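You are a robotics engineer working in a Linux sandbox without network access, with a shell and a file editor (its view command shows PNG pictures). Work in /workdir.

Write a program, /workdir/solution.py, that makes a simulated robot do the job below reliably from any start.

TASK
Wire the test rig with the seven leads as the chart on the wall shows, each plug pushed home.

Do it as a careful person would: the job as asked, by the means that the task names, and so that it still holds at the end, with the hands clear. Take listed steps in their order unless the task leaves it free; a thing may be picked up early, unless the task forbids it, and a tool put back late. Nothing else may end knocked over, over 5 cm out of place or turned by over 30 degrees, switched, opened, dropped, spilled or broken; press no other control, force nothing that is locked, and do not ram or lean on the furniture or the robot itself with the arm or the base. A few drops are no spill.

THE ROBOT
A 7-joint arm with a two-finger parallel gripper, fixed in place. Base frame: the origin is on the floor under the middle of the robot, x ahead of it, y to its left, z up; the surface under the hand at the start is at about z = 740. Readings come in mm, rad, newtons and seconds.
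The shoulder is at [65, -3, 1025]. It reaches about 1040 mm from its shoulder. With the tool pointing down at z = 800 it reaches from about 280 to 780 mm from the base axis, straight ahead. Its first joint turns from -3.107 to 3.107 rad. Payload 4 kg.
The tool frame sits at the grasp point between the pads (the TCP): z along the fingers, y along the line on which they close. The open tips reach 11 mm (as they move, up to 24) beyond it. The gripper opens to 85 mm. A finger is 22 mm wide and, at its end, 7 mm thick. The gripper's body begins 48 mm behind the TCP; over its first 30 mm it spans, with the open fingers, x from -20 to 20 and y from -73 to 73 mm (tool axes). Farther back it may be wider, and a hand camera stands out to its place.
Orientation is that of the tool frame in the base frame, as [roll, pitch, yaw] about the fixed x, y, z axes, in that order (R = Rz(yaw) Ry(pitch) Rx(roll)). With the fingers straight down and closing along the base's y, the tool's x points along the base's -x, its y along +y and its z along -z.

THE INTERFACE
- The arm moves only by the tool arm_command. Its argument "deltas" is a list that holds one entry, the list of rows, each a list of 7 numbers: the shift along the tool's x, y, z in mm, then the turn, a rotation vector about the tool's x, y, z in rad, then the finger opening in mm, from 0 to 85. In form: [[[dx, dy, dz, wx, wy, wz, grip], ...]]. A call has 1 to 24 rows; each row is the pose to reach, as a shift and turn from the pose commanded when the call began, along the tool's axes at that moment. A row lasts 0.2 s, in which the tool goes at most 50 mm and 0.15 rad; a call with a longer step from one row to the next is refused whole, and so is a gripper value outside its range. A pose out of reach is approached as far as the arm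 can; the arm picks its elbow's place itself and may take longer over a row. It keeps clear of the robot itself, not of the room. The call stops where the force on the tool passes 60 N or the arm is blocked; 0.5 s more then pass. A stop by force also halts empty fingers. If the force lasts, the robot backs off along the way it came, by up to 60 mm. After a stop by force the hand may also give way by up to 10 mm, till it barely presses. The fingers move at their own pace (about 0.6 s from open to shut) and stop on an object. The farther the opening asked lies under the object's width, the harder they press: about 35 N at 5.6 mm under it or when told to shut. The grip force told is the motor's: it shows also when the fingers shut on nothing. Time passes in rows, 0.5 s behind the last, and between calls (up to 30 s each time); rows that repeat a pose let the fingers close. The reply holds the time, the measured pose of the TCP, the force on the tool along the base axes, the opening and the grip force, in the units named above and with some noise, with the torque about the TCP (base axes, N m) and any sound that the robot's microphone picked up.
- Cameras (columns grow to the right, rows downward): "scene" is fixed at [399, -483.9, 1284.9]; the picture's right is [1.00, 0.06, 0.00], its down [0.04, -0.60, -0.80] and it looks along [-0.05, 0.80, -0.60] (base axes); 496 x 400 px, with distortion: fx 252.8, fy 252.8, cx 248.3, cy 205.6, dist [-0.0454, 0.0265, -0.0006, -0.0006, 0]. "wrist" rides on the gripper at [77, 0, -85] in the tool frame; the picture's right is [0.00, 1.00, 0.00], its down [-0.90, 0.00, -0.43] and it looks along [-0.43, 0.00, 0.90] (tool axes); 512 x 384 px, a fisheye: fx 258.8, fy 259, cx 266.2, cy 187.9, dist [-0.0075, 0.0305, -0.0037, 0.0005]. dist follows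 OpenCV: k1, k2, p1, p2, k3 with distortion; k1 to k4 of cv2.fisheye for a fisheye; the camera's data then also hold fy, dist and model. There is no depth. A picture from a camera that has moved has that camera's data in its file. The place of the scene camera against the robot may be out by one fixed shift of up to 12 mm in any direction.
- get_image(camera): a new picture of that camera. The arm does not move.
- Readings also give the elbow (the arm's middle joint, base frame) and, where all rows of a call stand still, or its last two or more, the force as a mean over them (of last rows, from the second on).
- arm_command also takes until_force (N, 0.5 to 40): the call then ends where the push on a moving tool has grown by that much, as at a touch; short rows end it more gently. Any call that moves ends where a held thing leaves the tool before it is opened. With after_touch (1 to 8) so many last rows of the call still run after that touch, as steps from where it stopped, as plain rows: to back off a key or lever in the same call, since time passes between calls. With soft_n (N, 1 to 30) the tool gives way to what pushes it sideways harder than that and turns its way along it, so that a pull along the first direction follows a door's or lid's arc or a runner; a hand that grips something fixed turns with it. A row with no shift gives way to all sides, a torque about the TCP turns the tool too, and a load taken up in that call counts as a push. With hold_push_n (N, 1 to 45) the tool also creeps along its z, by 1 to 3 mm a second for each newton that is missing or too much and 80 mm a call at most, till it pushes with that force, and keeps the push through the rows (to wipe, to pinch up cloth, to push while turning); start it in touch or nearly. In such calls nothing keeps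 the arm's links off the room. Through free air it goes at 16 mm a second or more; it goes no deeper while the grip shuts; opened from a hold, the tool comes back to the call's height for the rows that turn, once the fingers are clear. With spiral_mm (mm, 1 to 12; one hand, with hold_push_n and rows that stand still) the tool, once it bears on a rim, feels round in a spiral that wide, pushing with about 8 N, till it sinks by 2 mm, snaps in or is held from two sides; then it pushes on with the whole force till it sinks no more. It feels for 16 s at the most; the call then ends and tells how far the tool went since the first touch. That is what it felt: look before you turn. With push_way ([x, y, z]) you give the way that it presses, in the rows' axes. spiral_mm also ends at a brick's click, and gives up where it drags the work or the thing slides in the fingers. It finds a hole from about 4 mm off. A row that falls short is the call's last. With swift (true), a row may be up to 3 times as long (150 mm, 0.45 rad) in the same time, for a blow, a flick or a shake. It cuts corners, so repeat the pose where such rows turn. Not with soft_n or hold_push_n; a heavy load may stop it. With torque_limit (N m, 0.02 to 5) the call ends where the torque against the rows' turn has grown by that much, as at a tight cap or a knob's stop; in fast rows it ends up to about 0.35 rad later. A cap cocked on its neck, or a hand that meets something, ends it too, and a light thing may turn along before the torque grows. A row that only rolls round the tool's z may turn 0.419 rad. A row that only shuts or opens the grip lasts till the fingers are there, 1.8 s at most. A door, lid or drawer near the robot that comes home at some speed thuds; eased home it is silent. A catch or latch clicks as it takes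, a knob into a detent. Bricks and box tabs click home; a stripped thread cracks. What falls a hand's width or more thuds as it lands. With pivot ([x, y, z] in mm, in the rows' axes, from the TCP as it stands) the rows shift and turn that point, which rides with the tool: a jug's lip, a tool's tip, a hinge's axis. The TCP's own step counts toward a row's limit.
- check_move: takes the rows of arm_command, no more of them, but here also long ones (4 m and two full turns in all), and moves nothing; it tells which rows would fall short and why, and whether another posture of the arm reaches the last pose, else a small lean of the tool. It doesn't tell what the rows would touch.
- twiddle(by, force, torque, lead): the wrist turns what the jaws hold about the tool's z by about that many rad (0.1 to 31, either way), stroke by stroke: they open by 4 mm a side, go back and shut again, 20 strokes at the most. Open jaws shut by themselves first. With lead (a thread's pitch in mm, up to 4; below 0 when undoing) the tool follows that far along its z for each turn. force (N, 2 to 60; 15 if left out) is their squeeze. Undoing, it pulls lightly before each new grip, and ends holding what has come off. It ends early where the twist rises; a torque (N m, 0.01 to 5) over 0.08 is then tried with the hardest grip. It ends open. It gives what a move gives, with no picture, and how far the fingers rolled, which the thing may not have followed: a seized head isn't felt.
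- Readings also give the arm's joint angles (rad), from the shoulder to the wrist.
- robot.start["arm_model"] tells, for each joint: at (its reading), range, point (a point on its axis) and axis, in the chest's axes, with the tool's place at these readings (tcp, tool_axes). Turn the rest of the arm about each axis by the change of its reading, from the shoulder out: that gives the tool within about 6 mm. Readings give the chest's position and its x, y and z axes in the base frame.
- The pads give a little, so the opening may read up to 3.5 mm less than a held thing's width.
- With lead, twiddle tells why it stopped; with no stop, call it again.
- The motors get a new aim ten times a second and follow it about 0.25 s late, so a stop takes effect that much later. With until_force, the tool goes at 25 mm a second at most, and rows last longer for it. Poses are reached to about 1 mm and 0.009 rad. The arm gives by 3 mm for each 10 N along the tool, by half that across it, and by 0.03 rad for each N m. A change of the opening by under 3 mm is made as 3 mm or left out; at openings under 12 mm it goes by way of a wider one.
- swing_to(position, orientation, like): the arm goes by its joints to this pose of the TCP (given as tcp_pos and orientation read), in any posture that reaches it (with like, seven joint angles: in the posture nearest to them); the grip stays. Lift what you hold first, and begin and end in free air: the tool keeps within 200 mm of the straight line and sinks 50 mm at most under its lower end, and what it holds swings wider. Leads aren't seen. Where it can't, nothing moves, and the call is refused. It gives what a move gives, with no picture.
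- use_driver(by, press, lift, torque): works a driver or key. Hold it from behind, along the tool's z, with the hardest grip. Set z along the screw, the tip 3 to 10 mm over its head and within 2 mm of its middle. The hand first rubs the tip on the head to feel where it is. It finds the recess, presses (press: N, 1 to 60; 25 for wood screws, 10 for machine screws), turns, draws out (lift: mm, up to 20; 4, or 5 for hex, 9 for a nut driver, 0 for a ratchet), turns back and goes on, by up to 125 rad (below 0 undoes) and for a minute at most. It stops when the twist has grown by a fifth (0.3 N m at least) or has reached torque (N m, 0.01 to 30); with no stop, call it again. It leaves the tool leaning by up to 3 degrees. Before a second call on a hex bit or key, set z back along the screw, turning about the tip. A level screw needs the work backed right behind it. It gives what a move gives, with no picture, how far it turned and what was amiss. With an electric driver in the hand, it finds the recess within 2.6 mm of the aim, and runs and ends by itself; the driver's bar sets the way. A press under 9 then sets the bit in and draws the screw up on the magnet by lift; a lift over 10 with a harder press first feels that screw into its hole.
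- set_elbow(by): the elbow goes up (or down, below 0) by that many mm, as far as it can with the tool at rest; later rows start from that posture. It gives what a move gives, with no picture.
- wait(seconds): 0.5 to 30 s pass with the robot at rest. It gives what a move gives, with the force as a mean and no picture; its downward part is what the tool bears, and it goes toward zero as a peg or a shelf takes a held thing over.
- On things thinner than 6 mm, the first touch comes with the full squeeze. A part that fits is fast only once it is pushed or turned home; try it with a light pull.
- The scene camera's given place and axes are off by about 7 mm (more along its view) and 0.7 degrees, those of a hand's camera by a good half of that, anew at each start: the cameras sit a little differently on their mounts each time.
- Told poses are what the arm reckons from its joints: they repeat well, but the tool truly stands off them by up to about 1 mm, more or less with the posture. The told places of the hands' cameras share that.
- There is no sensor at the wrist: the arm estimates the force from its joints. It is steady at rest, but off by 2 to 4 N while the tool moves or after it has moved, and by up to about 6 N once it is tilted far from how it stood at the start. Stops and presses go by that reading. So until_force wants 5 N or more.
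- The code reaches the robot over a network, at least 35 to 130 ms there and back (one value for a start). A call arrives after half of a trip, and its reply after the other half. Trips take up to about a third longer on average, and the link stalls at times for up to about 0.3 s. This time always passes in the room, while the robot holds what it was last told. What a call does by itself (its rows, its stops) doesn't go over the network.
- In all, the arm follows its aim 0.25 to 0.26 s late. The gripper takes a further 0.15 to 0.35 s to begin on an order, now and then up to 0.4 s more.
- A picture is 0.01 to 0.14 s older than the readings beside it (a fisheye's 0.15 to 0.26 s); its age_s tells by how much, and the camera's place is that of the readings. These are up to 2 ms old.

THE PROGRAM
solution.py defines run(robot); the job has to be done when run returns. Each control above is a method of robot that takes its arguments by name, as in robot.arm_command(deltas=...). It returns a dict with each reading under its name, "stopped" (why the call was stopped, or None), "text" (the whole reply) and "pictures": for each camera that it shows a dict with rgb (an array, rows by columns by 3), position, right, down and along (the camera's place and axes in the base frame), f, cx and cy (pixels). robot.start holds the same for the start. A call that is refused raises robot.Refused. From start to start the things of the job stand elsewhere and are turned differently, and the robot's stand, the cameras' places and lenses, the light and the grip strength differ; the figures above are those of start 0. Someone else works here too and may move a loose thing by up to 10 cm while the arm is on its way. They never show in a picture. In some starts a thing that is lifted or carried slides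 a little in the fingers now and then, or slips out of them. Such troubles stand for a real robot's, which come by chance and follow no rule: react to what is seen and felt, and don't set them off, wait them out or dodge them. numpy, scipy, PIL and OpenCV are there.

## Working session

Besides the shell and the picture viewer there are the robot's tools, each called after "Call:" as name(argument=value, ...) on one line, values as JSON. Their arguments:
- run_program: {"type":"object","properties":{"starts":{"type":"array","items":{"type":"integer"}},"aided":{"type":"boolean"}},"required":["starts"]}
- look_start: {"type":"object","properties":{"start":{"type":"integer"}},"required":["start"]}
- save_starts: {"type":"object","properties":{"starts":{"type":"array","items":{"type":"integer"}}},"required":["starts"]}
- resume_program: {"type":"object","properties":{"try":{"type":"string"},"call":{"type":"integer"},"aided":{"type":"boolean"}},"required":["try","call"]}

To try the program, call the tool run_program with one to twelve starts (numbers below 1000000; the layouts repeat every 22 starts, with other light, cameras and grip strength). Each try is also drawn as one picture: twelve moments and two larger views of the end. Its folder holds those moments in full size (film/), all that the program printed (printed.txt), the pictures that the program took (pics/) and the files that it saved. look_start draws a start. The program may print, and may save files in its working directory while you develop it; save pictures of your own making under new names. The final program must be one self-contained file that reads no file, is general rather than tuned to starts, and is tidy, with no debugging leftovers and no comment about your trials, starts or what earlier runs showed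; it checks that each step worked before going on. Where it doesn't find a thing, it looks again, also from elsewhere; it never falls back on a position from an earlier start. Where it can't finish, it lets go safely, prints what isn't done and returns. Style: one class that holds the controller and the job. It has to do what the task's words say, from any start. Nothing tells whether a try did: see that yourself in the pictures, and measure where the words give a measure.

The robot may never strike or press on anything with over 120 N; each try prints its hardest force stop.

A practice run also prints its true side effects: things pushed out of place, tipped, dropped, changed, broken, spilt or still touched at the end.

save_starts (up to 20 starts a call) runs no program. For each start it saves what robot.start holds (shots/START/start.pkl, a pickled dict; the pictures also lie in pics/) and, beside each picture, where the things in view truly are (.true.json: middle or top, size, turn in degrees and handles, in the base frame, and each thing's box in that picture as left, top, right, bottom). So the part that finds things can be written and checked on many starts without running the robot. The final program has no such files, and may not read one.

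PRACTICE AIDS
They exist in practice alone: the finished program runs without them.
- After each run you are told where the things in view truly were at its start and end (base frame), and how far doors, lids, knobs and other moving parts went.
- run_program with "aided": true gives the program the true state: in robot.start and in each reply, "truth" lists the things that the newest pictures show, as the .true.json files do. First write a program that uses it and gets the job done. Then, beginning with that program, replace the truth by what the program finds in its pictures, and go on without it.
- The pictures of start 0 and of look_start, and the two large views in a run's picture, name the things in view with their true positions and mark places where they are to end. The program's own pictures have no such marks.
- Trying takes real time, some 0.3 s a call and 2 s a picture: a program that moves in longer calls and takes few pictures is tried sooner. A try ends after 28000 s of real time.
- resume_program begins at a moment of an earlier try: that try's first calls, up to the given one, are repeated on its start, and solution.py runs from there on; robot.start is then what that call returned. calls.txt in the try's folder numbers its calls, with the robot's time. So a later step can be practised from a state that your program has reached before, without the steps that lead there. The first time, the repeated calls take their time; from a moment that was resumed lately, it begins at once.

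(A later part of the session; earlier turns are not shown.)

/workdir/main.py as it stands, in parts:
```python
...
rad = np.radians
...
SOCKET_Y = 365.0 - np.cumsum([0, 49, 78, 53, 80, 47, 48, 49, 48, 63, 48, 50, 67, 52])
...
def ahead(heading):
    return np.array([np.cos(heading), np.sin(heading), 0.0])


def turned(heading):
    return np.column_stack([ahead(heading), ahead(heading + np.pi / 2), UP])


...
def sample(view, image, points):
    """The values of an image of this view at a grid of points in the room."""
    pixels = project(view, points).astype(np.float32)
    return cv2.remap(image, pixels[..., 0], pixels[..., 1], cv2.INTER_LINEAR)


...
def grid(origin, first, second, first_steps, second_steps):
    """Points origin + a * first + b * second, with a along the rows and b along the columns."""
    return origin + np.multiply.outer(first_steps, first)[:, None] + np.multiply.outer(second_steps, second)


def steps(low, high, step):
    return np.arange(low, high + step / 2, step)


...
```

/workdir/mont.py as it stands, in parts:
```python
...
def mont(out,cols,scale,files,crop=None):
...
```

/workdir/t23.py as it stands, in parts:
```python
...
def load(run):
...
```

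Call:
run_program(starts=[122,123,124,125,126,127,128,129,130,131,138,132], aided=false)

```text
start 122: the program ran to its end; ended at 803 s after 393 calls; force stops 0; side effects: none; picture: runs/023_start122/film.png
truly, at the start (base frame, mm): red power lead middle [56.0, 626.0, 743.0]; red power plug middle [163.0, 669.0, 746.0], turned -80.0 degrees; red power plug middle [172.0, 622.0, 746.0], turned -80.0 degrees; yellow network lead middle [198.0, 557.0, 743.0]; yellow network plug middle [264.0, 653.0, 747.0], turned -46.0 degrees; yellow network plug middle [297.0, 619.0, 747.0], turned -46.0 degrees; red power lead middle [264.0, 410.0, 743.0]; red power plug middle [307.0, 518.0, 746.0], turned -34.0 degrees; red power plug middle [347.0, 491.0, 746.0], turned -34.0 degrees; blue usb lead middle [403.0, 318.0, 743.0]; blue usb plug middle [433.0, 429.0, 746.0], turned -27.0 degrees; blue usb plug middle [476.0, 407.0, 746.0], turned -27.0 degrees; black video lead middle [514.0, 258.0, 743.0]; black video plug middle [571.0, 358.0, 746.0], turned -42.0 degrees; black video plug middle [607.0, 326.0, 746.0], turned -42.0 degrees; green audio lead middle [583.0, 151.0, 748.0]
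truly, at the end (base frame, mm): red power lead middle [192.0, 601.0, 761.0]; red power plug middle [225.0, 722.0, 780.0], turned -45.0 degrees; red power plug middle [314.0, 633.0, 780.0], turned -45.0 degrees; yellow network lead middle [264.0, 542.0, 766.0]; yellow network plug middle [261.0, 689.0, 780.0], turned -44.0 degrees; yellow network plug middle [409.0, 540.0, 780.0], turned -46.0 degrees; red power lead middle [320.0, 474.0, 761.0]; red power plug middle [352.0, 595.0, 780.0], turned -45.0 degrees; red power plug middle [442.0, 505.0, 780.0], turned -45.0 degrees; blue usb lead middle [456.0, 340.0, 765.0]; blue usb plug middle [476.0, 471.0, 780.0], turned -44.0 degrees; blue usb plug middle [588.0, 358.0, 780.0], turned -47.0 degrees; black video lead middle [499.0, 301.0, 761.0]; black video plug middle [510.0, 436.0, 780.0], turned -43.0 degrees; black video plug middle [622.0, 324.0, 780.0], turned -45.0 degrees; green audio lead middle [551.0, 277.0, 767.0]
All seven leads are plugged in.

start 123: the program ran to its end; ended at 860 s after 407 calls; force stops 0; side effects: none; picture: runs/023_start123/film.png
truly, at the start (base frame, mm): red power lead middle [313.0, 193.0, 743.0]; red power plug middle [423.0, 230.0, 746.0], turned -83.0 degrees; red power plug middle [429.0, 182.0, 746.0], turned -83.0 degrees; yellow network lead middle [347.0, 104.0, 743.0]; yellow network plug middle [458.0, 140.0, 747.0], turned -84.0 degrees; yellow network plug middle [463.0, 92.0, 747.0], turned -84.0 degrees; red power lead middle [382.0, -21.0, 744.0]; red power plug middle [479.0, 44.0, 747.0], turned -68.0 degrees; red power plug middle [496.0, -2.0, 746.0], turned -67.0 degrees; blue usb lead middle [358.0, -17.0, 744.0];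 blue usb plug middle [460.0, -75.0, 747.0], turned -132.0 degrees; blue usb plug middle [428.0, -106.0, 746.0], turned -129.0 degrees; black video lead middle [392.0, -195.0, 743.0]; black video plug middle [505.0, -218.0, 746.0], turned -113.0 degrees; black video plug middle [486.0, -262.0, 746.0], turned -113.0 degrees; green audio lead middle [422.0, -386.0, 742.0]
truly, at the end (base frame, mm): red power lead middle [461.0, 190.0, 760.0]; red power plug middle [570.0, 252.0, 780.0], turned -90.0 degrees; red power plug middle [570.0, 125.0, 780.0], turned -90.0 degrees; yellow network lead middle [471.0, 97.0, 764.0]; yellow network plug middle [571.0, 203.0, 780.0], turned -89.0 degrees; yellow network plug middle [571.0, -7.0, 780.0], turned -91.0 degrees; red power lead middle [492.0, -45.0, 764.0]; red power plug middle [570.0, 72.0, 780.0], turned -90.0 degrees; red power plug middle [570.0, -55.0, 780.0], turned -90.0 degrees; blue usb lead middle [488.0, -138.0, 762.0]; blue usb plug middle [569.0, -103.0, 780.0], turned -91.0 degrees; blue usb plug middle [569.0, -262.0, 780.0], turned -91.0 degrees; black video lead middle [464.0, -231.0, 762.0]; black video plug middle [569.0, -152.0, 780.0], turned -90.0 degrees; black video plug middle [569.0, -311.0, 780.0], turned -91.0 degrees; green audio lead middle [474.0, -313.0, 764.0]
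Setback: a plug slipped out of the fingers
All seven leads are plugged in.

start 124: the program ran to its end; ended at 826 s after 400 calls; force stops 0; side effects: none; picture: runs/023_start124/film.png
truly, at the start (base frame, mm): red power lead middle [81.0, 446.0, 743.0]; red power plug middle [140.0, 546.0, 746.0], turned -43.0 degrees; red power plug middle [176.0, 513.0, 746.0], turned -43.0 degrees; yellow network lead middle [282.0, 401.0, 743.0]; yellow network plug middle [319.0, 491.0, 747.0], turned -9.0 degrees; yellow network plug middle [367.0, 484.0, 747.0], turned -9.0 degrees; red power lead middle [225.0, 304.0, 743.0]; red power plug middle [309.0, 383.0, 746.0], turned -59.0 degrees; red power plug middle [334.0, 342.0, 746.0], turned -59.0 degrees; blue usb lead middle [348.0, 248.0, 743.0]; blue usb plug middle [415.0, 342.0, 746.0], turned -47.0 degrees; blue usb plug middle [447.0, 307.0, 746.0], turned -47.0 degrees; black video lead middle [436.0, 253.0, 743.0]; black video plug middle [513.0, 343.0, 746.0], turned -62.0 degrees; black video plug middle [536.0, 301.0, 746.0], turned -62.0 degrees; green audio lead middle [497.0, 178.0, 742.0]
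truly, at the end (base frame, mm): red power lead middle [192.0, 531.0, 760.0]; red power plug middle [225.0, 652.0, 780.0], turned -45.0 degrees; red power plug middle [314.0, 562.0, 780.0], turned -45.0 degrees; yellow network lead middle [259.0, 481.0, 764.0]; yellow network plug middle [261.0, 618.0, 780.0], turned -44.0 degrees; yellow network plug middle [410.0, 469.0, 780.0], turned -45.0 degrees; red power lead middle [319.0, 404.0, 762.0]; red power plug middle [352.0, 524.0, 780.0], turned -45.0 degrees; red power plug middle [442.0, 435.0, 780.0], turned -45.0 degrees; blue usb lead middle [475.0, 257.0, 765.0]; blue usb plug middle [476.0, 400.0, 780.0], turned -44.0 degrees; blue usb plug middle [589.0, 287.0, 780.0], turned -44.0 degrees; black video lead middle [490.0, 237.0, 762.0]; black video plug middle [510.0, 366.0, 780.0], turned -45.0 degrees; black video plug middle [621.0, 254.0, 780.0], turned -49.0 degrees; green audio lead middle [558.0, 183.0, 763.0]
All seven leads are plugged in.

start 125: the program ran to its end; ended at 929 s after 451 calls; force stops 0; side effects: none; picture: runs/023_start125/film.png
truly, at the start (base frame, mm): red power lead middle [328.0, 171.0, 743.0]; red power plug middle [429.0, 227.0, 746.0], turned -73.0 degrees; red power plug middle [443.0, 182.0, 746.0], turned -73.0 degrees; yellow network lead middle [382.0, 102.0, 743.0]; yellow network plug middle [492.0, 139.0, 747.0], turned -83.0 degrees; yellow network plug middle [498.0, 91.0, 747.0], turned -83.0 degrees; red power lead middle [411.0, -31.0, 743.0]; red power plug middle [521.0, 6.0, 746.0], turned -83.0 degrees; red power plug middle [527.0, -42.0, 746.0], turned -83.0 degrees; blue usb lead middle [429.0, -157.0, 743.0];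 blue usb plug middle [520.0, -86.0, 746.0], turned -64.0 degrees; blue usb plug middle [541.0, -130.0, 746.0], turned -64.0 degrees; black video lead middle [438.0, -228.0, 743.0]; black video plug middle [543.0, -180.0, 746.0], turned -77.0 degrees; black video plug middle [554.0, -227.0, 746.0], turned -77.0 degrees; green audio lead middle [426.0, -346.0, 742.0]
truly, at the end (base frame, mm): red power lead middle [461.0, 190.0, 761.0]; red power plug middle [570.0, 252.0, 780.0], turned -90.0 degrees; red power plug middle [570.0, 125.0, 780.0], turned -90.0 degrees; yellow network lead middle [470.0, 97.0, 766.0]; yellow network plug middle [571.0, 203.0, 780.0], turned -89.0 degrees; yellow network plug middle [571.0, -7.0, 780.0], turned -90.0 degrees; red power lead middle [461.0, 9.0, 761.0]; red power plug middle [570.0, 72.0, 780.0], turned -90.0 degrees; red power plug middle [570.0, -55.0, 780.0], turned -90.0 degrees; blue usb lead middle [466.0, -197.0, 763.0]; blue usb plug middle [569.0, -103.0, 780.0], turned -89.0 degrees; blue usb plug middle [570.0, -263.0, 780.0], turned -90.0 degrees; black video lead middle [465.0, -223.0, 762.0]; black video plug middle [570.0, -152.0, 780.0], turned -90.0 degrees; black video plug middle [569.0, -311.0, 780.0], turned -91.0 degrees; green audio lead middle [474.0, -314.0, 764.0]
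All seven leads are plugged in.

start 126: the program ran to its end; ended at 773 s after 377 calls; force stops 0; side effects: none; picture: runs/023_start126/film.png
truly, at the start (base frame, mm): red power lead middle [151.0, 549.0, 743.0]; red power plug middle [230.0, 634.0, 746.0], turned -55.0 degrees; red power plug middle [258.0, 595.0, 746.0], turned -55.0 degrees; yellow network lead middle [206.0, 502.0, 743.0]; yellow network plug middle [304.0, 568.0, 747.0], turned -68.0 degrees; yellow network plug middle [320.0, 522.0, 747.0], turned -69.0 degrees; red power lead middle [329.0, 389.0, 743.0]; red power plug middle [408.0, 474.0, 746.0], turned -55.0 degrees; red power plug middle [435.0, 434.0, 746.0], turned -55.0 degrees; blue usb lead middle [470.0, 299.0, 743.0]; blue usb plug middle [578.0, 340.0, 746.0], turned -81.0 degrees; blue usb plug middle [585.0, 293.0, 746.0], turned -81.0 degrees; black video lead middle [490.0, 142.0, 743.0]; black video plug middle [488.0, 258.0, 746.0], turned -11.0 degrees; black video plug middle [535.0, 248.0, 746.0], turned -11.0 degrees; green audio lead middle [601.0, 138.0, 748.0]
truly, at the end (base frame, mm): red power lead middle [229.0, 565.0, 761.0]; red power plug middle [260.0, 687.0, 780.0], turned -45.0 degrees; red power plug middle [350.0, 597.0, 780.0], turned -45.0 degrees; yellow network lead middle [300.0, 508.0, 763.0]; yellow network plug middle [296.0, 654.0, 780.0], turned -45.0 degrees; yellow network plug middle [445.0, 504.0, 780.0], turned -45.0 degrees; red power lead middle [356.0, 438.0, 760.0]; red power plug middle [387.0, 560.0, 780.0], turned -45.0 degrees; red power plug middle [477.0, 470.0, 780.0], turned -45.0 degrees; blue usb lead middle [505.0, 297.0, 763.0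]; blue usb plug middle [511.0, 436.0, 780.0], turned -45.0 degrees; blue usb plug middle [624.0, 323.0, 780.0], turned -45.0 degrees; black video lead middle [521.0, 277.0, 762.0]; black video plug middle [546.0, 401.0, 780.0], turned -45.0 degrees; black video plug middle [658.0, 289.0, 780.0], turned -45.0 degrees; green audio lead middle [591.0, 227.0, 759.0]
All seven leads are plugged in.

start 127: the program ran to its end; ended at 917 s after 427 calls; force stops 0; side effects: none; picture: runs/023_start127/film.png
truly, at the start (base frame, mm): red power lead middle [349.0, 224.0, 743.0]; red power plug middle [439.0, 296.0, 747.0], turned -63.0 degrees; red power plug middle [464.0, 250.0, 747.0], turned -68.0 degrees; yellow network lead middle [399.0, 241.0, 745.0]; yellow network plug middle [506.0, 194.0, 747.0], turned -126.0 degrees; yellow network plug middle [479.0, 155.0, 747.0], turned -125.0 degrees; red power lead middle [305.0, -35.0, 743.0]; red power plug middle [419.0, -12.0, 746.0], turned -90.0 degrees; red power plug middle [418.0, -60.0, 746.0], turned -90.0 degrees; blue usb lead middle [395.0, 28.0, 743.0]; blue usb plug middle [510.0, 35.0, 746.0], turned -99.0 degrees; blue usb plug middle [503.0, -12.0, 746.0], turned -99.0 degrees; black video lead middle [353.0, -153.0, 743.0]; black video plug middle [466.0, -133.0, 746.0], turned -92.0 degrees; black video plug middle [465.0, -181.0, 746.0], turned -92.0 degrees; green audio lead middle [428.0, -297.0, 742.0]
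truly, at the end (base frame, mm): red power lead middle [472.0, 207.0, 764.0]; red power plug middle [569.0, 302.0, 781.0], turned -90.0 degrees; red power plug middle [569.0, 175.0, 780.0], turned -89.0 degrees; yellow network lead middle [471.0, 155.0, 765.0]; yellow network plug middle [571.0, 253.0, 780.0], turned -90.0 degrees; yellow network plug middle [571.0, 43.0, 780.0], turned -92.0 degrees; red power lead middle [461.0, 59.0, 761.0]; red power plug middle [570.0, 122.0, 780.0], turned -90.0 degrees; red power plug middle [570.0, -5.0, 780.0], turned -90.0 degrees; blue usb lead middle [464.0, -133.0, 763.0]; blue usb plug middle [569.0, -53.0, 780.0], turned -90.0 degrees; blue usb plug middle [569.0, -213.0, 780.0], turned -90.0 degrees; black video lead middle [464.0, -181.0, 762.0]; black video plug middle [569.0, -102.0, 780.0], turned -90.0 degrees; black video plug middle [569.0, -261.0, 780.0], turned -91.0 degrees; green audio lead middle [475.0, -264.0, 761.0]
All seven leads are plugged in.

start 128: the program ran to its end; ended at 809 s after 388 calls; force stops 0; side effects: none; picture: runs/023_start128/film.png
truly, at the start (base frame, mm): red power lead middle [226.0, 429.0, 743.0]; red power plug middle [285.0, 529.0, 746.0], turned -43.0 degrees; red power plug middle [320.0, 496.0, 746.0], turned -43.0 degrees; yellow network lead middle [252.0, 324.0, 743.0]; yellow network plug middle [306.0, 427.0, 747.0], turned -39.0 degrees; yellow network plug middle [344.0, 397.0, 747.0], turned -39.0 degrees; red power lead middle [338.0, 304.0, 743.0]; red power plug middle [421.0, 385.0, 746.0], turned -58.0 degrees; red power plug middle [447.0, 344.0, 746.0], turned -58.0 degrees; blue usb lead middle [420.0, 197.0, 743.0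]; blue usb plug middle [471.0, 300.0, 746.0], turned -39.0 degrees; blue usb plug middle [509.0, 270.0, 746.0], turned -39.0 degrees; black video lead middle [513.0, 137.0, 743.0]; black video plug middle [598.0, 216.0, 746.0], turned -59.0 degrees; black video plug middle [623.0, 175.0, 746.0], turned -59.0 degrees; green audio lead middle [540.0, 10.0, 742.0]
truly, at the end (base frame, mm): red power lead middle [263.0, 460.0, 760.0]; red power plug middle [295.0, 581.0, 780.0], turned -45.0 degrees; red power plug middle [385.0, 491.0, 780.0], turned -45.0 degrees; yellow network lead middle [335.0, 401.0, 765.0]; yellow network plug middle [331.0, 548.0, 780.0], turned -45.0 degrees; yellow network plug middle [481.0, 398.0, 780.0], turned -45.0 degrees; red power lead middle [390.0, 333.0, 760.0]; red power plug middle [423.0, 454.0, 780.0], turned -45.0 degrees; red power plug middle [512.0, 364.0, 780.0], turned -46.0 degrees; blue usb lead middle [528.0, 198.0, 763.0]; blue usb plug middle [546.0, 330.0, 780.0], turned -45.0 degrees; blue usb plug middle [659.0, 217.0, 780.0], turned -46.0 degrees; black video lead middle [562.0, 165.0, 761.0]; black video plug middle [581.0, 295.0, 780.0], turned -45.0 degrees; black video plug middle [693.0, 183.0, 780.0], turned -46.0 degrees; green audio lead middle [627.0, 113.0, 765.0]
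All seven leads are plugged in.

start 129: the program ran to its end; ended at 738 s after 358 calls; force stops 0; side effects: none; picture: runs/023_start129/film.png
truly, at the start (base frame, mm): red power lead middle [150.0, 603.0, 743.0]; red power plug middle [247.0, 667.0, 746.0], turned -69.0 degrees; red power plug middle [265.0, 622.0, 746.0], turned -69.0 degrees; yellow network lead middle [190.0, 438.0, 743.0]; yellow network plug middle [282.0, 511.0, 747.0], turned -63.0 degrees; yellow network plug middle [303.0, 468.0, 747.0], turned -63.0 degrees; red power lead middle [333.0, 369.0, 744.0]; red power plug middle [378.0, 477.0, 746.0], turned -32.0 degrees; red power plug middle [408.0, 452.0, 746.0], turned -32.0 degrees; blue usb lead middle [360.0, 315.0, 744.0]; blue usb plug middle [437.0, 395.0, 746.0], turned -57.0 degrees; blue usb plug middle [465.0, 370.0, 746.0], turned -53.0 degrees; black video lead middle [429.0, 221.0, 743.0]; black video plug middle [518.0, 295.0, 746.0], turned -62.0 degrees; black video plug middle [540.0, 252.0, 746.0], turned -62.0 degrees; green audio lead middle [583.0, 170.0, 742.0]
truly, at the end (base frame, mm): red power lead middle [228.0, 566.0, 760.0]; red power plug middle [260.0, 687.0, 780.0], turned -45.0 degrees; red power plug middle [350.0, 597.0, 780.0], turned -45.0 degrees; yellow network lead middle [300.0, 507.0, 764.0]; yellow network plug middle [296.0, 654.0, 780.0], turned -44.0 degrees; yellow network plug middle [445.0, 505.0, 780.0], turned -45.0 degrees; red power lead middle [387.0, 422.0, 762.0]; red power plug middle [387.0, 560.0, 780.0], turned -45.0 degrees; red power plug middle [477.0, 470.0, 780.0], turned -45.0 degrees; blue usb lead middle [481.0, 320.0, 765.0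]; blue usb plug middle [511.0, 436.0, 780.0], turned -45.0 degrees; blue usb plug middle [624.0, 323.0, 780.0], turned -47.0 degrees; black video lead middle [527.0, 270.0, 762.0]; black video plug middle [546.0, 401.0, 780.0], turned -45.0 degrees; black video plug middle [658.0, 289.0, 780.0], turned -45.0 degrees; green audio lead middle [592.0, 218.0, 767.0]
All seven leads are plugged in.

start 130: the program ran to its end; ended at 890 s after 430 calls; force stops 0; side effects: none; picture: runs/023_start130/film.png
truly, at the start (base frame, mm): red power lead middle [448.0, 126.0, 743.0]; red power plug middle [544.0, 192.0, 746.0], turned -70.0 degrees; red power plug middle [560.0, 147.0, 746.0], turned -68.0 degrees; yellow network lead middle [434.0, 84.0, 745.0]; yellow network plug middle [548.0, 67.0, 747.0], turned -108.0 degrees; yellow network plug middle [538.0, 35.0, 747.0], turned -104.0 degrees; red power lead middle [501.0, 24.0, 744.0]; red power plug middle [609.0, 33.0, 746.0], turned -88.0 degrees; red power plug middle [610.0, -15.0, 746.0], turned -89.0 degrees; blue usb lead middle [443.0, -47.0, 743.0]; blue usb plug middle [557.0, -58.0, 746.0], turned -108.0 degrees; blue usb plug middle [543.0, -104.0, 746.0], turned -108.0 degrees; black video lead middle [430.0, -340.0, 743.0]; black video plug middle [525.0, -275.0, 746.0], turned -66.0 degrees; black video plug middle [544.0, -319.0, 746.0], turned -67.0 degrees; green audio lead middle [430.0, -419.0, 742.0]
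truly, at the end (base frame, mm): red power lead middle [511.0, 136.0, 761.0]; red power plug middle [620.0, 202.0, 780.0], turned -90.0 degrees; red power plug middle [620.0, 75.0, 780.0], turned -90.0 degrees; yellow network lead middle [522.0, 45.0, 760.0]; yellow network plug middle [621.0, 153.0, 780.0], turned -89.0 degrees; yellow network plug middle [621.0, -58.0, 780.0], turned -90.0 degrees; red power lead middle [526.0, -29.0, 774.0]; red power plug middle [619.0, 22.0, 781.0], turned 90.0 degrees; red power plug middle [620.0, -105.0, 780.0], turned 90.0 degrees; blue usb lead middle [514.0, -234.0, 763.0]; blue usb plug middle [619.0, -153.0, 780.0], turned -90.0 degrees; blue usb plug middle [620.0, -313.0, 780.0], turned -90.0 degrees; black video lead middle [514.0, -281.0, 761.0]; black video plug middle [620.0, -202.0, 780.0], turned -90.0 degrees; black video plug middle [620.0, -361.0, 780.0], turned -90.0 degrees; green audio lead middle [527.0, -367.0, 762.0]
All seven leads are plugged in.

start 131: the program ran to its end; ended at 841 s after 402 calls; force stops 0; side effects: none; picture: runs/023_start131/film.png
truly, at the start (base frame, mm): red power lead middle [-37.0, 569.0, 743.0]; red power plug middle [58.0, 636.0, 746.0], turned -67.0 degrees; red power plug middle [77.0, 592.0, 746.0], turned -67.0 degrees; yellow network lead middle [81.0, 511.0, 743.0]; yellow network plug middle [186.0, 563.0, 747.0], turned -75.0 degrees; yellow network plug middle [198.0, 517.0, 747.0], turned -75.0 degrees; red power lead middle [202.0, 415.0, 743.0]; red power plug middle [281.0, 499.0, 746.0], turned -55.0 degrees; red power plug middle [309.0, 460.0, 746.0], turned -55.0 degrees; blue usb lead middle [313.0, 343.0, 743.0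]; blue usb plug middle [360.0, 448.0, 746.0], turned -36.0 degrees; blue usb plug middle [399.0, 420.0, 746.0], turned -36.0 degrees; black video lead middle [423.0, 253.0, 744.0]; black video plug middle [432.0, 368.0, 746.0], turned -16.0 degrees; black video plug middle [478.0, 354.0, 746.0], turned -16.0 degrees; green audio lead middle [402.0, 136.0, 742.0]
truly, at the end (base frame, mm): red power lead middle [121.0, 601.0, 761.0]; red power plug middle [154.0, 722.0, 780.0], turned -45.0 degrees; red power plug middle [244.0, 633.0, 780.0], turned -45.0 degrees; yellow network lead middle [194.0, 543.0, 764.0]; yellow network plug middle [190.0, 689.0, 780.0], turned -44.0 degrees; yellow network plug middle [339.0, 540.0, 780.0], turned -46.0 degrees; red power lead middle [249.0, 474.0, 760.0]; red power plug middle [281.0, 595.0, 780.0], turned -45.0 degrees; red power plug middle [371.0, 505.0, 780.0], turned -45.0 degrees; blue usb lead middle [406.0, 328.0, 764.0]; blue usb plug middle [405.0, 471.0, 780.0], turned -44.0 degrees; blue usb plug middle [518.0, 356.0, 779.0], turned -41.0 degrees; black video lead middle [419.0, 308.0, 762.0]; black video plug middle [439.0, 437.0, 780.0], turned -45.0 degrees; black video plug middle [552.0, 324.0, 780.0], turned -45.0 degrees; green audio lead middle [486.0, 253.0, 768.0]
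All seven leads are plugged in.

start 138: the program ran to its end; ended at 799 s after 370 calls; force stops 0; side effects: none; picture: runs/023_start138/film.png
truly, at the start (base frame, mm): red power lead middle [184.0, 428.0, 743.0]; red power plug middle [230.0, 534.0, 746.0], turned -36.0 degrees; red power plug middle [269.0, 506.0, 746.0], turned -36.0 degrees; yellow network lead middle [285.0, 328.0, 744.0]; yellow network plug middle [296.0, 445.0, 747.0], turned -15.0 degrees; yellow network plug middle [341.0, 431.0, 747.0], turned -17.0 degrees; red power lead middle [331.0, 279.0, 743.0]; red power plug middle [399.0, 373.0, 746.0], turned -41.0 degrees; red power plug middle [428.0, 339.0, 746.0], turned -48.0 degrees; blue usb lead middle [398.0, 222.0, 743.0]; blue usb plug middle [491.0, 289.0, 746.0], turned -67.0 degrees; blue usb plug middle [511.0, 245.0, 746.0], turned -67.0 degrees; black video lead middle [498.0, 128.0, 743.0]; black video plug middle [572.0, 217.0, 746.0], turned -52.0 degrees; black video plug middle [602.0, 179.0, 746.0], turned -52.0 degrees; green audio lead middle [547.0, -41.0, 742.0]
truly, at the end (base frame, mm): red power lead middle [263.0, 460.0, 761.0]; red power plug middle [295.0, 581.0, 780.0], turned -45.0 degrees; red power plug middle [385.0, 491.0, 780.0], turned -45.0 degrees; yellow network lead middle [335.0, 401.0, 766.0]; yellow network plug middle [331.0, 548.0, 780.0], turned -44.0 degrees; yellow network plug middle [480.0, 399.0, 780.0], turned -46.0 degrees; red power lead middle [391.0, 332.0, 761.0]; red power plug middle [423.0, 454.0, 780.0], turned -45.0 degrees; red power plug middle [512.0, 364.0, 780.0], turned -45.0 degrees; blue usb lead middle [528.0, 198.0, 762.0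]; blue usb plug middle [546.0, 330.0, 780.0], turned -45.0 degrees; blue usb plug middle [659.0, 217.0, 780.0], turned -45.0 degrees; black video lead middle [562.0, 165.0, 762.0]; black video plug middle [581.0, 295.0, 780.0], turned -45.0 degrees; black video plug middle [693.0, 183.0, 780.0], turned -46.0 degrees; green audio lead middle [627.0, 112.0, 768.0]
All seven leads are plugged in.

start 132: the program ran to its end; ended at 942 s after 461 calls; force stops 0; side effects: none; picture: runs/023_start132/film.png
truly, at the start (base frame, mm): red power lead middle [156.0, 491.0, 743.0]; red power plug middle [207.0, 598.0, 746.0], turned -38.0 degrees; red power plug middle [244.0, 564.0, 747.0], turned -36.0 degrees; yellow network lead middle [245.0, 503.0, 744.0]; yellow network plug middle [341.0, 569.0, 747.0], turned -67.0 degrees; yellow network plug middle [359.0, 525.0, 747.0], turned -67.0 degrees; red power lead middle [344.0, 332.0, 744.0]; red power plug middle [403.0, 434.0, 746.0], turned -38.0 degrees; red power plug middle [429.0, 405.0, 746.0], turned -39.0 degrees; blue usb lead middle [364.0, 279.0, 744.0]; blue usb plug middle [461.0, 341.0, 746.0], turned -66.0 degrees; blue usb plug middle [477.0, 298.0, 746.0], turned -71.0 degrees; black video lead middle [524.0, 197.0, 743.0]; black video plug middle [576.0, 300.0, 746.0], turned -38.0 degrees; black video plug middle [614.0, 270.0, 746.0], turned -38.0 degrees; green audio lead middle [613.0, 134.0, 742.0]
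truly, at the end (base frame, mm): red power lead middle [268.0, 526.0, 761.0]; red power plug middle [295.0, 652.0, 780.0], turned -45.0 degrees; red power plug middle [385.0, 562.0, 780.0], turned -45.0 degrees; yellow network lead middle [338.0, 471.0, 761.0]; yellow network plug middle [331.0, 618.0, 780.0], turned -44.0 degrees; yellow network plug middle [480.0, 469.0, 780.0], turned -46.0 degrees; red power lead middle [409.0, 391.0, 761.0]; red power plug middle [423.0, 524.0, 780.0], turned -45.0 degrees; red power plug middle [512.0, 435.0, 780.0], turned -45.0 degrees; blue usb lead middle [514.0, 296.0, 767.0]; blue usb plug middle [546.0, 400.0, 780.0], turned -45.0 degrees; blue usb plug middle [659.0, 287.0, 780.0], turned -45.0 degrees; black video lead middle [562.0, 235.0, 761.0]; black video plug middle [581.0, 366.0, 780.0], turned -45.0 degrees; black video plug middle [693.0, 253.0, 780.0], turned -45.0 degrees; green audio lead middle [624.0, 186.0, 765.0]
All seven leads are plugged in.
```

```bash
cd /workdir; ls runs/023_start122 runs/023_start122/film; ls runs/023_start122/pics | tail -14; cat runs/023_start122/pics/$(ls runs/023_start122/pics | grep json | tail -1); tail -5 runs/023_start122/calls.txt | cut -c1-200; cat mont.py
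```

```text
runs/023_start122:
calls.txt
film
film.png
pics
printed.txt
solution.py

runs/023_start122/film:
00_0s.png
01_35s.png
02_70s.png
03_112s.png
04_139s.png
05_200s.png
06_255s.png
07_351s.png
08_435s.png
09_608s.png
10_720s.png
11_803s.png
428_wrist.json
428_wrist.png
430_wrist.json
430_wrist.png
432_wrist.json
432_wrist.png
434_wrist.json
434_wrist.png
436_wrist.json
436_wrist.png
438_wrist.json
438_wrist.png
441_wrist.json
441_wrist.png
{"position": [234.6, 648.4, 1060.3], "right": [0.7076, -0.7066, -0.0017], "down": [-0.7032, -0.7044, 0.0971], "along": [-0.0698, -0.0675, -0.9953], "f": 258.8, "cx": 266.2, "cy": 187.9, "fy": 259.0, "dist": [-0.0075, 0.0305, -0.0037, 0.0005], "model": "fisheye", "age_s": 0.178}389 793.5 s arm_command
390 797.1 s arm_command
391 797.2 s get_image
392 801.7 s arm_command
393 802.5 s arm_command
import sys,cv2,numpy as np,os
# usage: mont.py out cols scale files...
def mont(out,cols,scale,files,crop=None):
    ims=[]
    for f in files:
        a=cv2.imread(f) if isinstance(f,str) else f
        if crop: a=a[crop[1]:crop[3],crop[0]:crop[2]]
        a=cv2.resize(a,None,fx=scale,fy=scale,interpolation=cv2.INTER_CUBIC)
        if isinstance(f,str): cv2.putText(a,os.path.basename(f)[:-4],(5,18),0,0.6,(0,255,255),1)
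        ims.append(a)
    H=max(i.shape[0] for i in ims); W=max(i.shape[1] for i in ims)
    rows=(len(ims)+cols-1)//cols
    o=np.zeros((rows*H,cols*W,3),np.uint8)
    for k,a in enumerate(ims): o[k//cols*H:k//cols*H+a.shape[0],k%cols*W:k%cols*W+a.shape[1]]=a
    cv2.imwrite(out,o)
if __name__=='__main__':
    mont(sys.argv[1],int(sys.argv[2]),float(sys.argv[3]),sys.argv[4:])
```

```bash
cd /workdir && cat > ends.py <<'E'
# right-hand end of the rig in the last inspection pictures of each run
import sys,glob,json,os,numpy as np,cv2
from mont import mont
ims=[]
for run in sys.argv[1:]:
    J=sorted(glob.glob(run+'/pics/*_wrist.json'),key=lambda f:int(os.path.basename(f).split('_')[0]))[-7:]
    C=[json.load(open(j)) for j in J]
    keep=[(j,c) for j,c in zip(J,C) if abs(c['position'][2]-990)<4]
    keep.sort(key=lambda jc:np.dot(jc[1]['position'],jc[1]['right']))
    im=cv2.imread(keep[-2][0][:-4]+'png')[40:330,60:500]
    im=(255*(im/255.)**0.8).astype(np.uint8).copy(); cv2.putText(im,run[-8:],(5,18),0,0.6,(0,255,255),1); ims.append(im)
mont('v/a.png',3,1.15,ims)
E
python3 ends.py runs/023_start*
```

```text
(no output)
```

View /workdir/v/a.png

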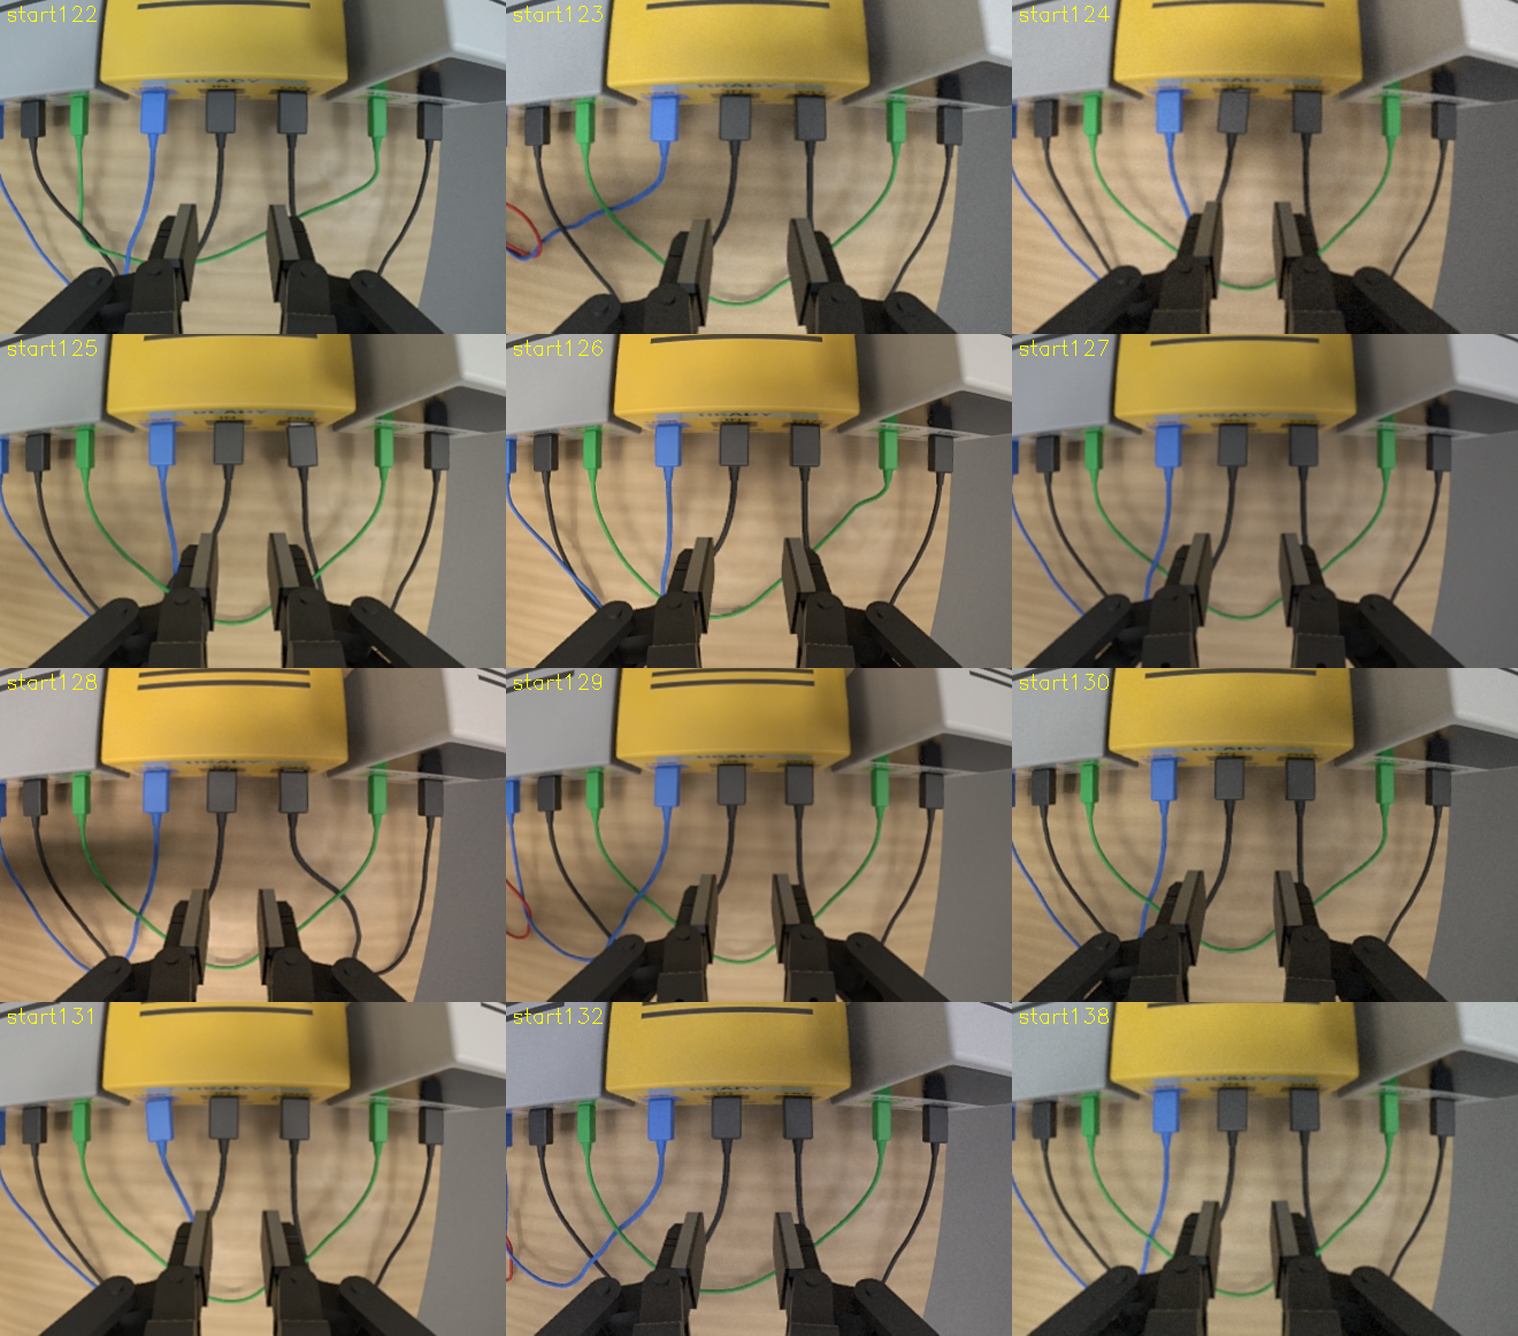

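```bash
cd /workdir && cat > ends2.py <<'E'
import sys,glob,json,os,numpy as np,cv2
from mont import mont
ims=[]
for run in ['runs/023_start%d'%s for s in (124,125,131,126)]:
    J=sorted(glob.glob(run+'/pics/*_wrist.json'),key=lambda f:int(os.path.basename(f).split('_')[0]))[-7:]
    C=[json.load(open(j)) for j in J]
    keep=[(j,c) for j,c in zip(J,C) if abs(c['position'][2]-990)<4]
    keep.sort(key=lambda jc:np.dot(jc[1]['position'],jc[1]['right']))
    im=cv2.imread(keep[-2][0][:-4]+'png')[100:185,170:350]
    im=cv2.resize((255*(im/255.)**0.7).astype(np.uint8),None,fx=4.2,fy=4.2,interpolation=cv2.INTER_CUBIC); cv2.putText(im,run[-8:],(5,18),0,0.6,(0,0,255),1); ims.append(im)
mont('v/a.png',2,1,ims)
E
python3 ends2.py; cat runs/023_start125/printed.txt; grep -h " out " runs/020_start1*/say.txt | awk '{print $4}' | sort -n | awk '{a[NR]=$1} END{print NR,a[1],a[int(NR*0.01)],a[int(NR*.5)],a[int(NR*.95)],a[int(NR*.99)],a[NR]}'; ls; cat off.py
```

```text
All seven leads are plugged in.
410 -1.7 -1.5 -0.1 0.6 1.0 1.4
__pycache__
a1.txt
brief.py
build.py
cal2.pkl
calls.py
closeviews.py
dev.py
e1.py
e2.py
e3.py
e4.py
e5.py
e6.py
e7.py
ed.py
ends.py
ends2.py
exp1.py
final_v7.py
geo.py
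held.py
init.pkl
kin.py
lint.py
main.py
mont.py
odd.py
off.py
pics
pics.py
pushes.py
runs
shots
solution.py
src
src_v1
src_v2
src_v3
src_v4
src_v5
src_v6
src_v7
start0
t1.py
t10.py
t11.py
t12.py
t13.py
t14.py
t15.py
t16.py
t17.py
t18.py
t19.py
t2.py
t20.py
t21.py
t22.py
t23.py
t24.py
t25.py
t26.py
t27.py
t28.py
t29.py
t3.py
t30.py
t31.py
t32.py
t33.py
t34.py
t35.py
t36.py
t37.py
t38.py
t39.py
t4.py
t40.py
t41.py
t42.py
t43.py
t44.py
t45.py
t46.py
t47.py
t48.py
t49.py
t5.py
t50.py
t51.py
t52.py
t6.py
t7.py
t8.py
t9.py
truth.py
v
v10.pkl
import sys,glob,pickle,cv2,time; sys.path.insert(0,'/workdir')
import main
from main import *
def records(run):
    log=pickle.load(open(run+'/log.pkl','rb'))
    files={c:sorted(glob.glob(f'{run}/pics/*_{c}.png'),key=lambda f:int(f.split('/')[-1].split('_')[0])) for c in('wrist','scene')}
    for n,kw,r in log:
        if isinstance(r,dict):
            for c,p in (r.get('pictures') or {}).items():
                f=files[c].pop(0); p['rgb']=cv2.imread(f)[...,::-1].copy(); p['file']=f
    return log
def views(run,origin=None,heading=None,err=None):
    log=records(run); w=Wiring(SimpleNamespace(start=log[0][2])); out=[]
    if origin is not None: w.origin,w.frame=origin,turned(heading)
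    if err is not None: w.mount_error=err
    for n,kw,r in log:
        if n=='get_image' or n=='start':
            if 'wrist' in r['pictures']:
                v=w.view_of(r['pictures']['wrist']); v.file=r['pictures']['wrist']['file']; out.append(v)
        elif isinstance(r,dict) and 'tcp_pos' in r: w.reading=r
    return out

def sviews(run):
    """views of a recorded run in the final rig frame, with time, call and seated set"""
    log=records(run); st=[r['state'] for n,kw,r in log if isinstance(r,dict) and 'state' in r][-1]
    w=Wiring(SimpleNamespace(start=log[0][2])); out=[]
    w.origin,w.frame,w.mount_error=np.array(st['origin']),np.array(st['frame']),np.array(st['mount_error'])
    for i,(n,kw,r) in enumerate(log):
        if n=='get_image':
            w.seated=set(r['state']['seated']); v=w.view_of(r['pictures']['wrist']); v.call=i; v.t=w.reading['time']; v.seated=r['state']['seated']; v.sockets=np.array(st['sockets']); out.append(v)
        elif isinstance(r,dict) and 'tcp_pos' in r: w.reading=r
    return out
```

View /workdir/v/a.png

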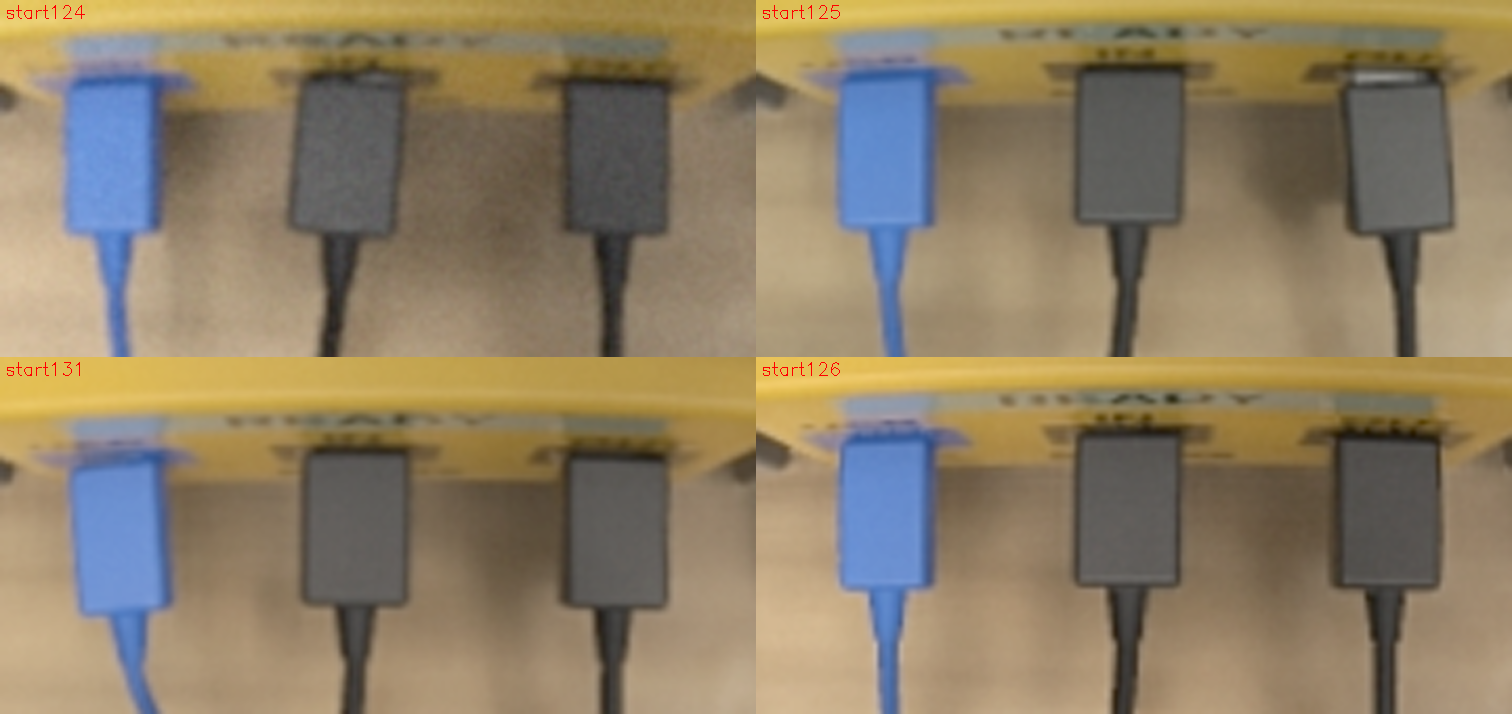

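```bash
cd /workdir && cat > hist.py <<'E'
# history of one socket in a final-build run: hist.py run socket x0 y0 (true place of the plug in socket 0) heading
import sys,glob,json,os,numpy as np,cv2
from main import *
from mont import mont
def fviews(run,p0,hd):
    frame=turned(rad(hd)); origin=np.array([*p0,0])-frame@[-15,SOCKET_Y[0],0]; out=[]
    for j in sorted(glob.glob(run+'/pics/*_wrist.json'),key=lambda f:int(os.path.basename(f).split('_')[0])):
        c=json.load(open(j))
        v=SimpleNamespace(rgb=cv2.imread(j[:-4]+'png')[...,::-1],focal=np.array([c['f'],c['fy']]),dist=c['dist'],centre=np.array([c['cx'],c['cy']]),
            place=(np.array(c['position'])-origin)@frame,axes=frame.T@np.column_stack([c['right'],c['down'],c['along']]),n=int(os.path.basename(j).split('_')[0]))
        out.append(v)
    return out
if __name__=='__main__':
    ims=[]
    for run,s,p0,hd in [('runs/023_start125',11,(570,252),0),('runs/023_start124',10,(225,652),45),('runs/023_start131',9,(154,722),45)]:
        row=[]
        for v in fviews(run,p0,hd):
            c=np.array([-15,SOCKET_Y[s],786.])
            if np.linalg.norm(v.place-c)>260 or abs(v.place[1]-c[1])>75: continue
            im=sample(v,np.ascontiguousarray(v.rgb),grid(c,-ahead(0),-ahead(np.pi/2),steps(-30,60,0.3),steps(-30,30,0.3)))[...,::-1]
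            im=(255*(im/255.)**0.7).astype(np.uint8).copy(); cv2.putText(im,'%s %d'%(run[-3:],v.n),(5,18),0,0.6,(0,0,255),1); row.append(im)
        row=row[-8:]; ims+=row+[0*row[0]]*(8-len(row))
    mont('v/a.png',8,1,ims)
E
python3 hist.py
```

```text
(no output)
```

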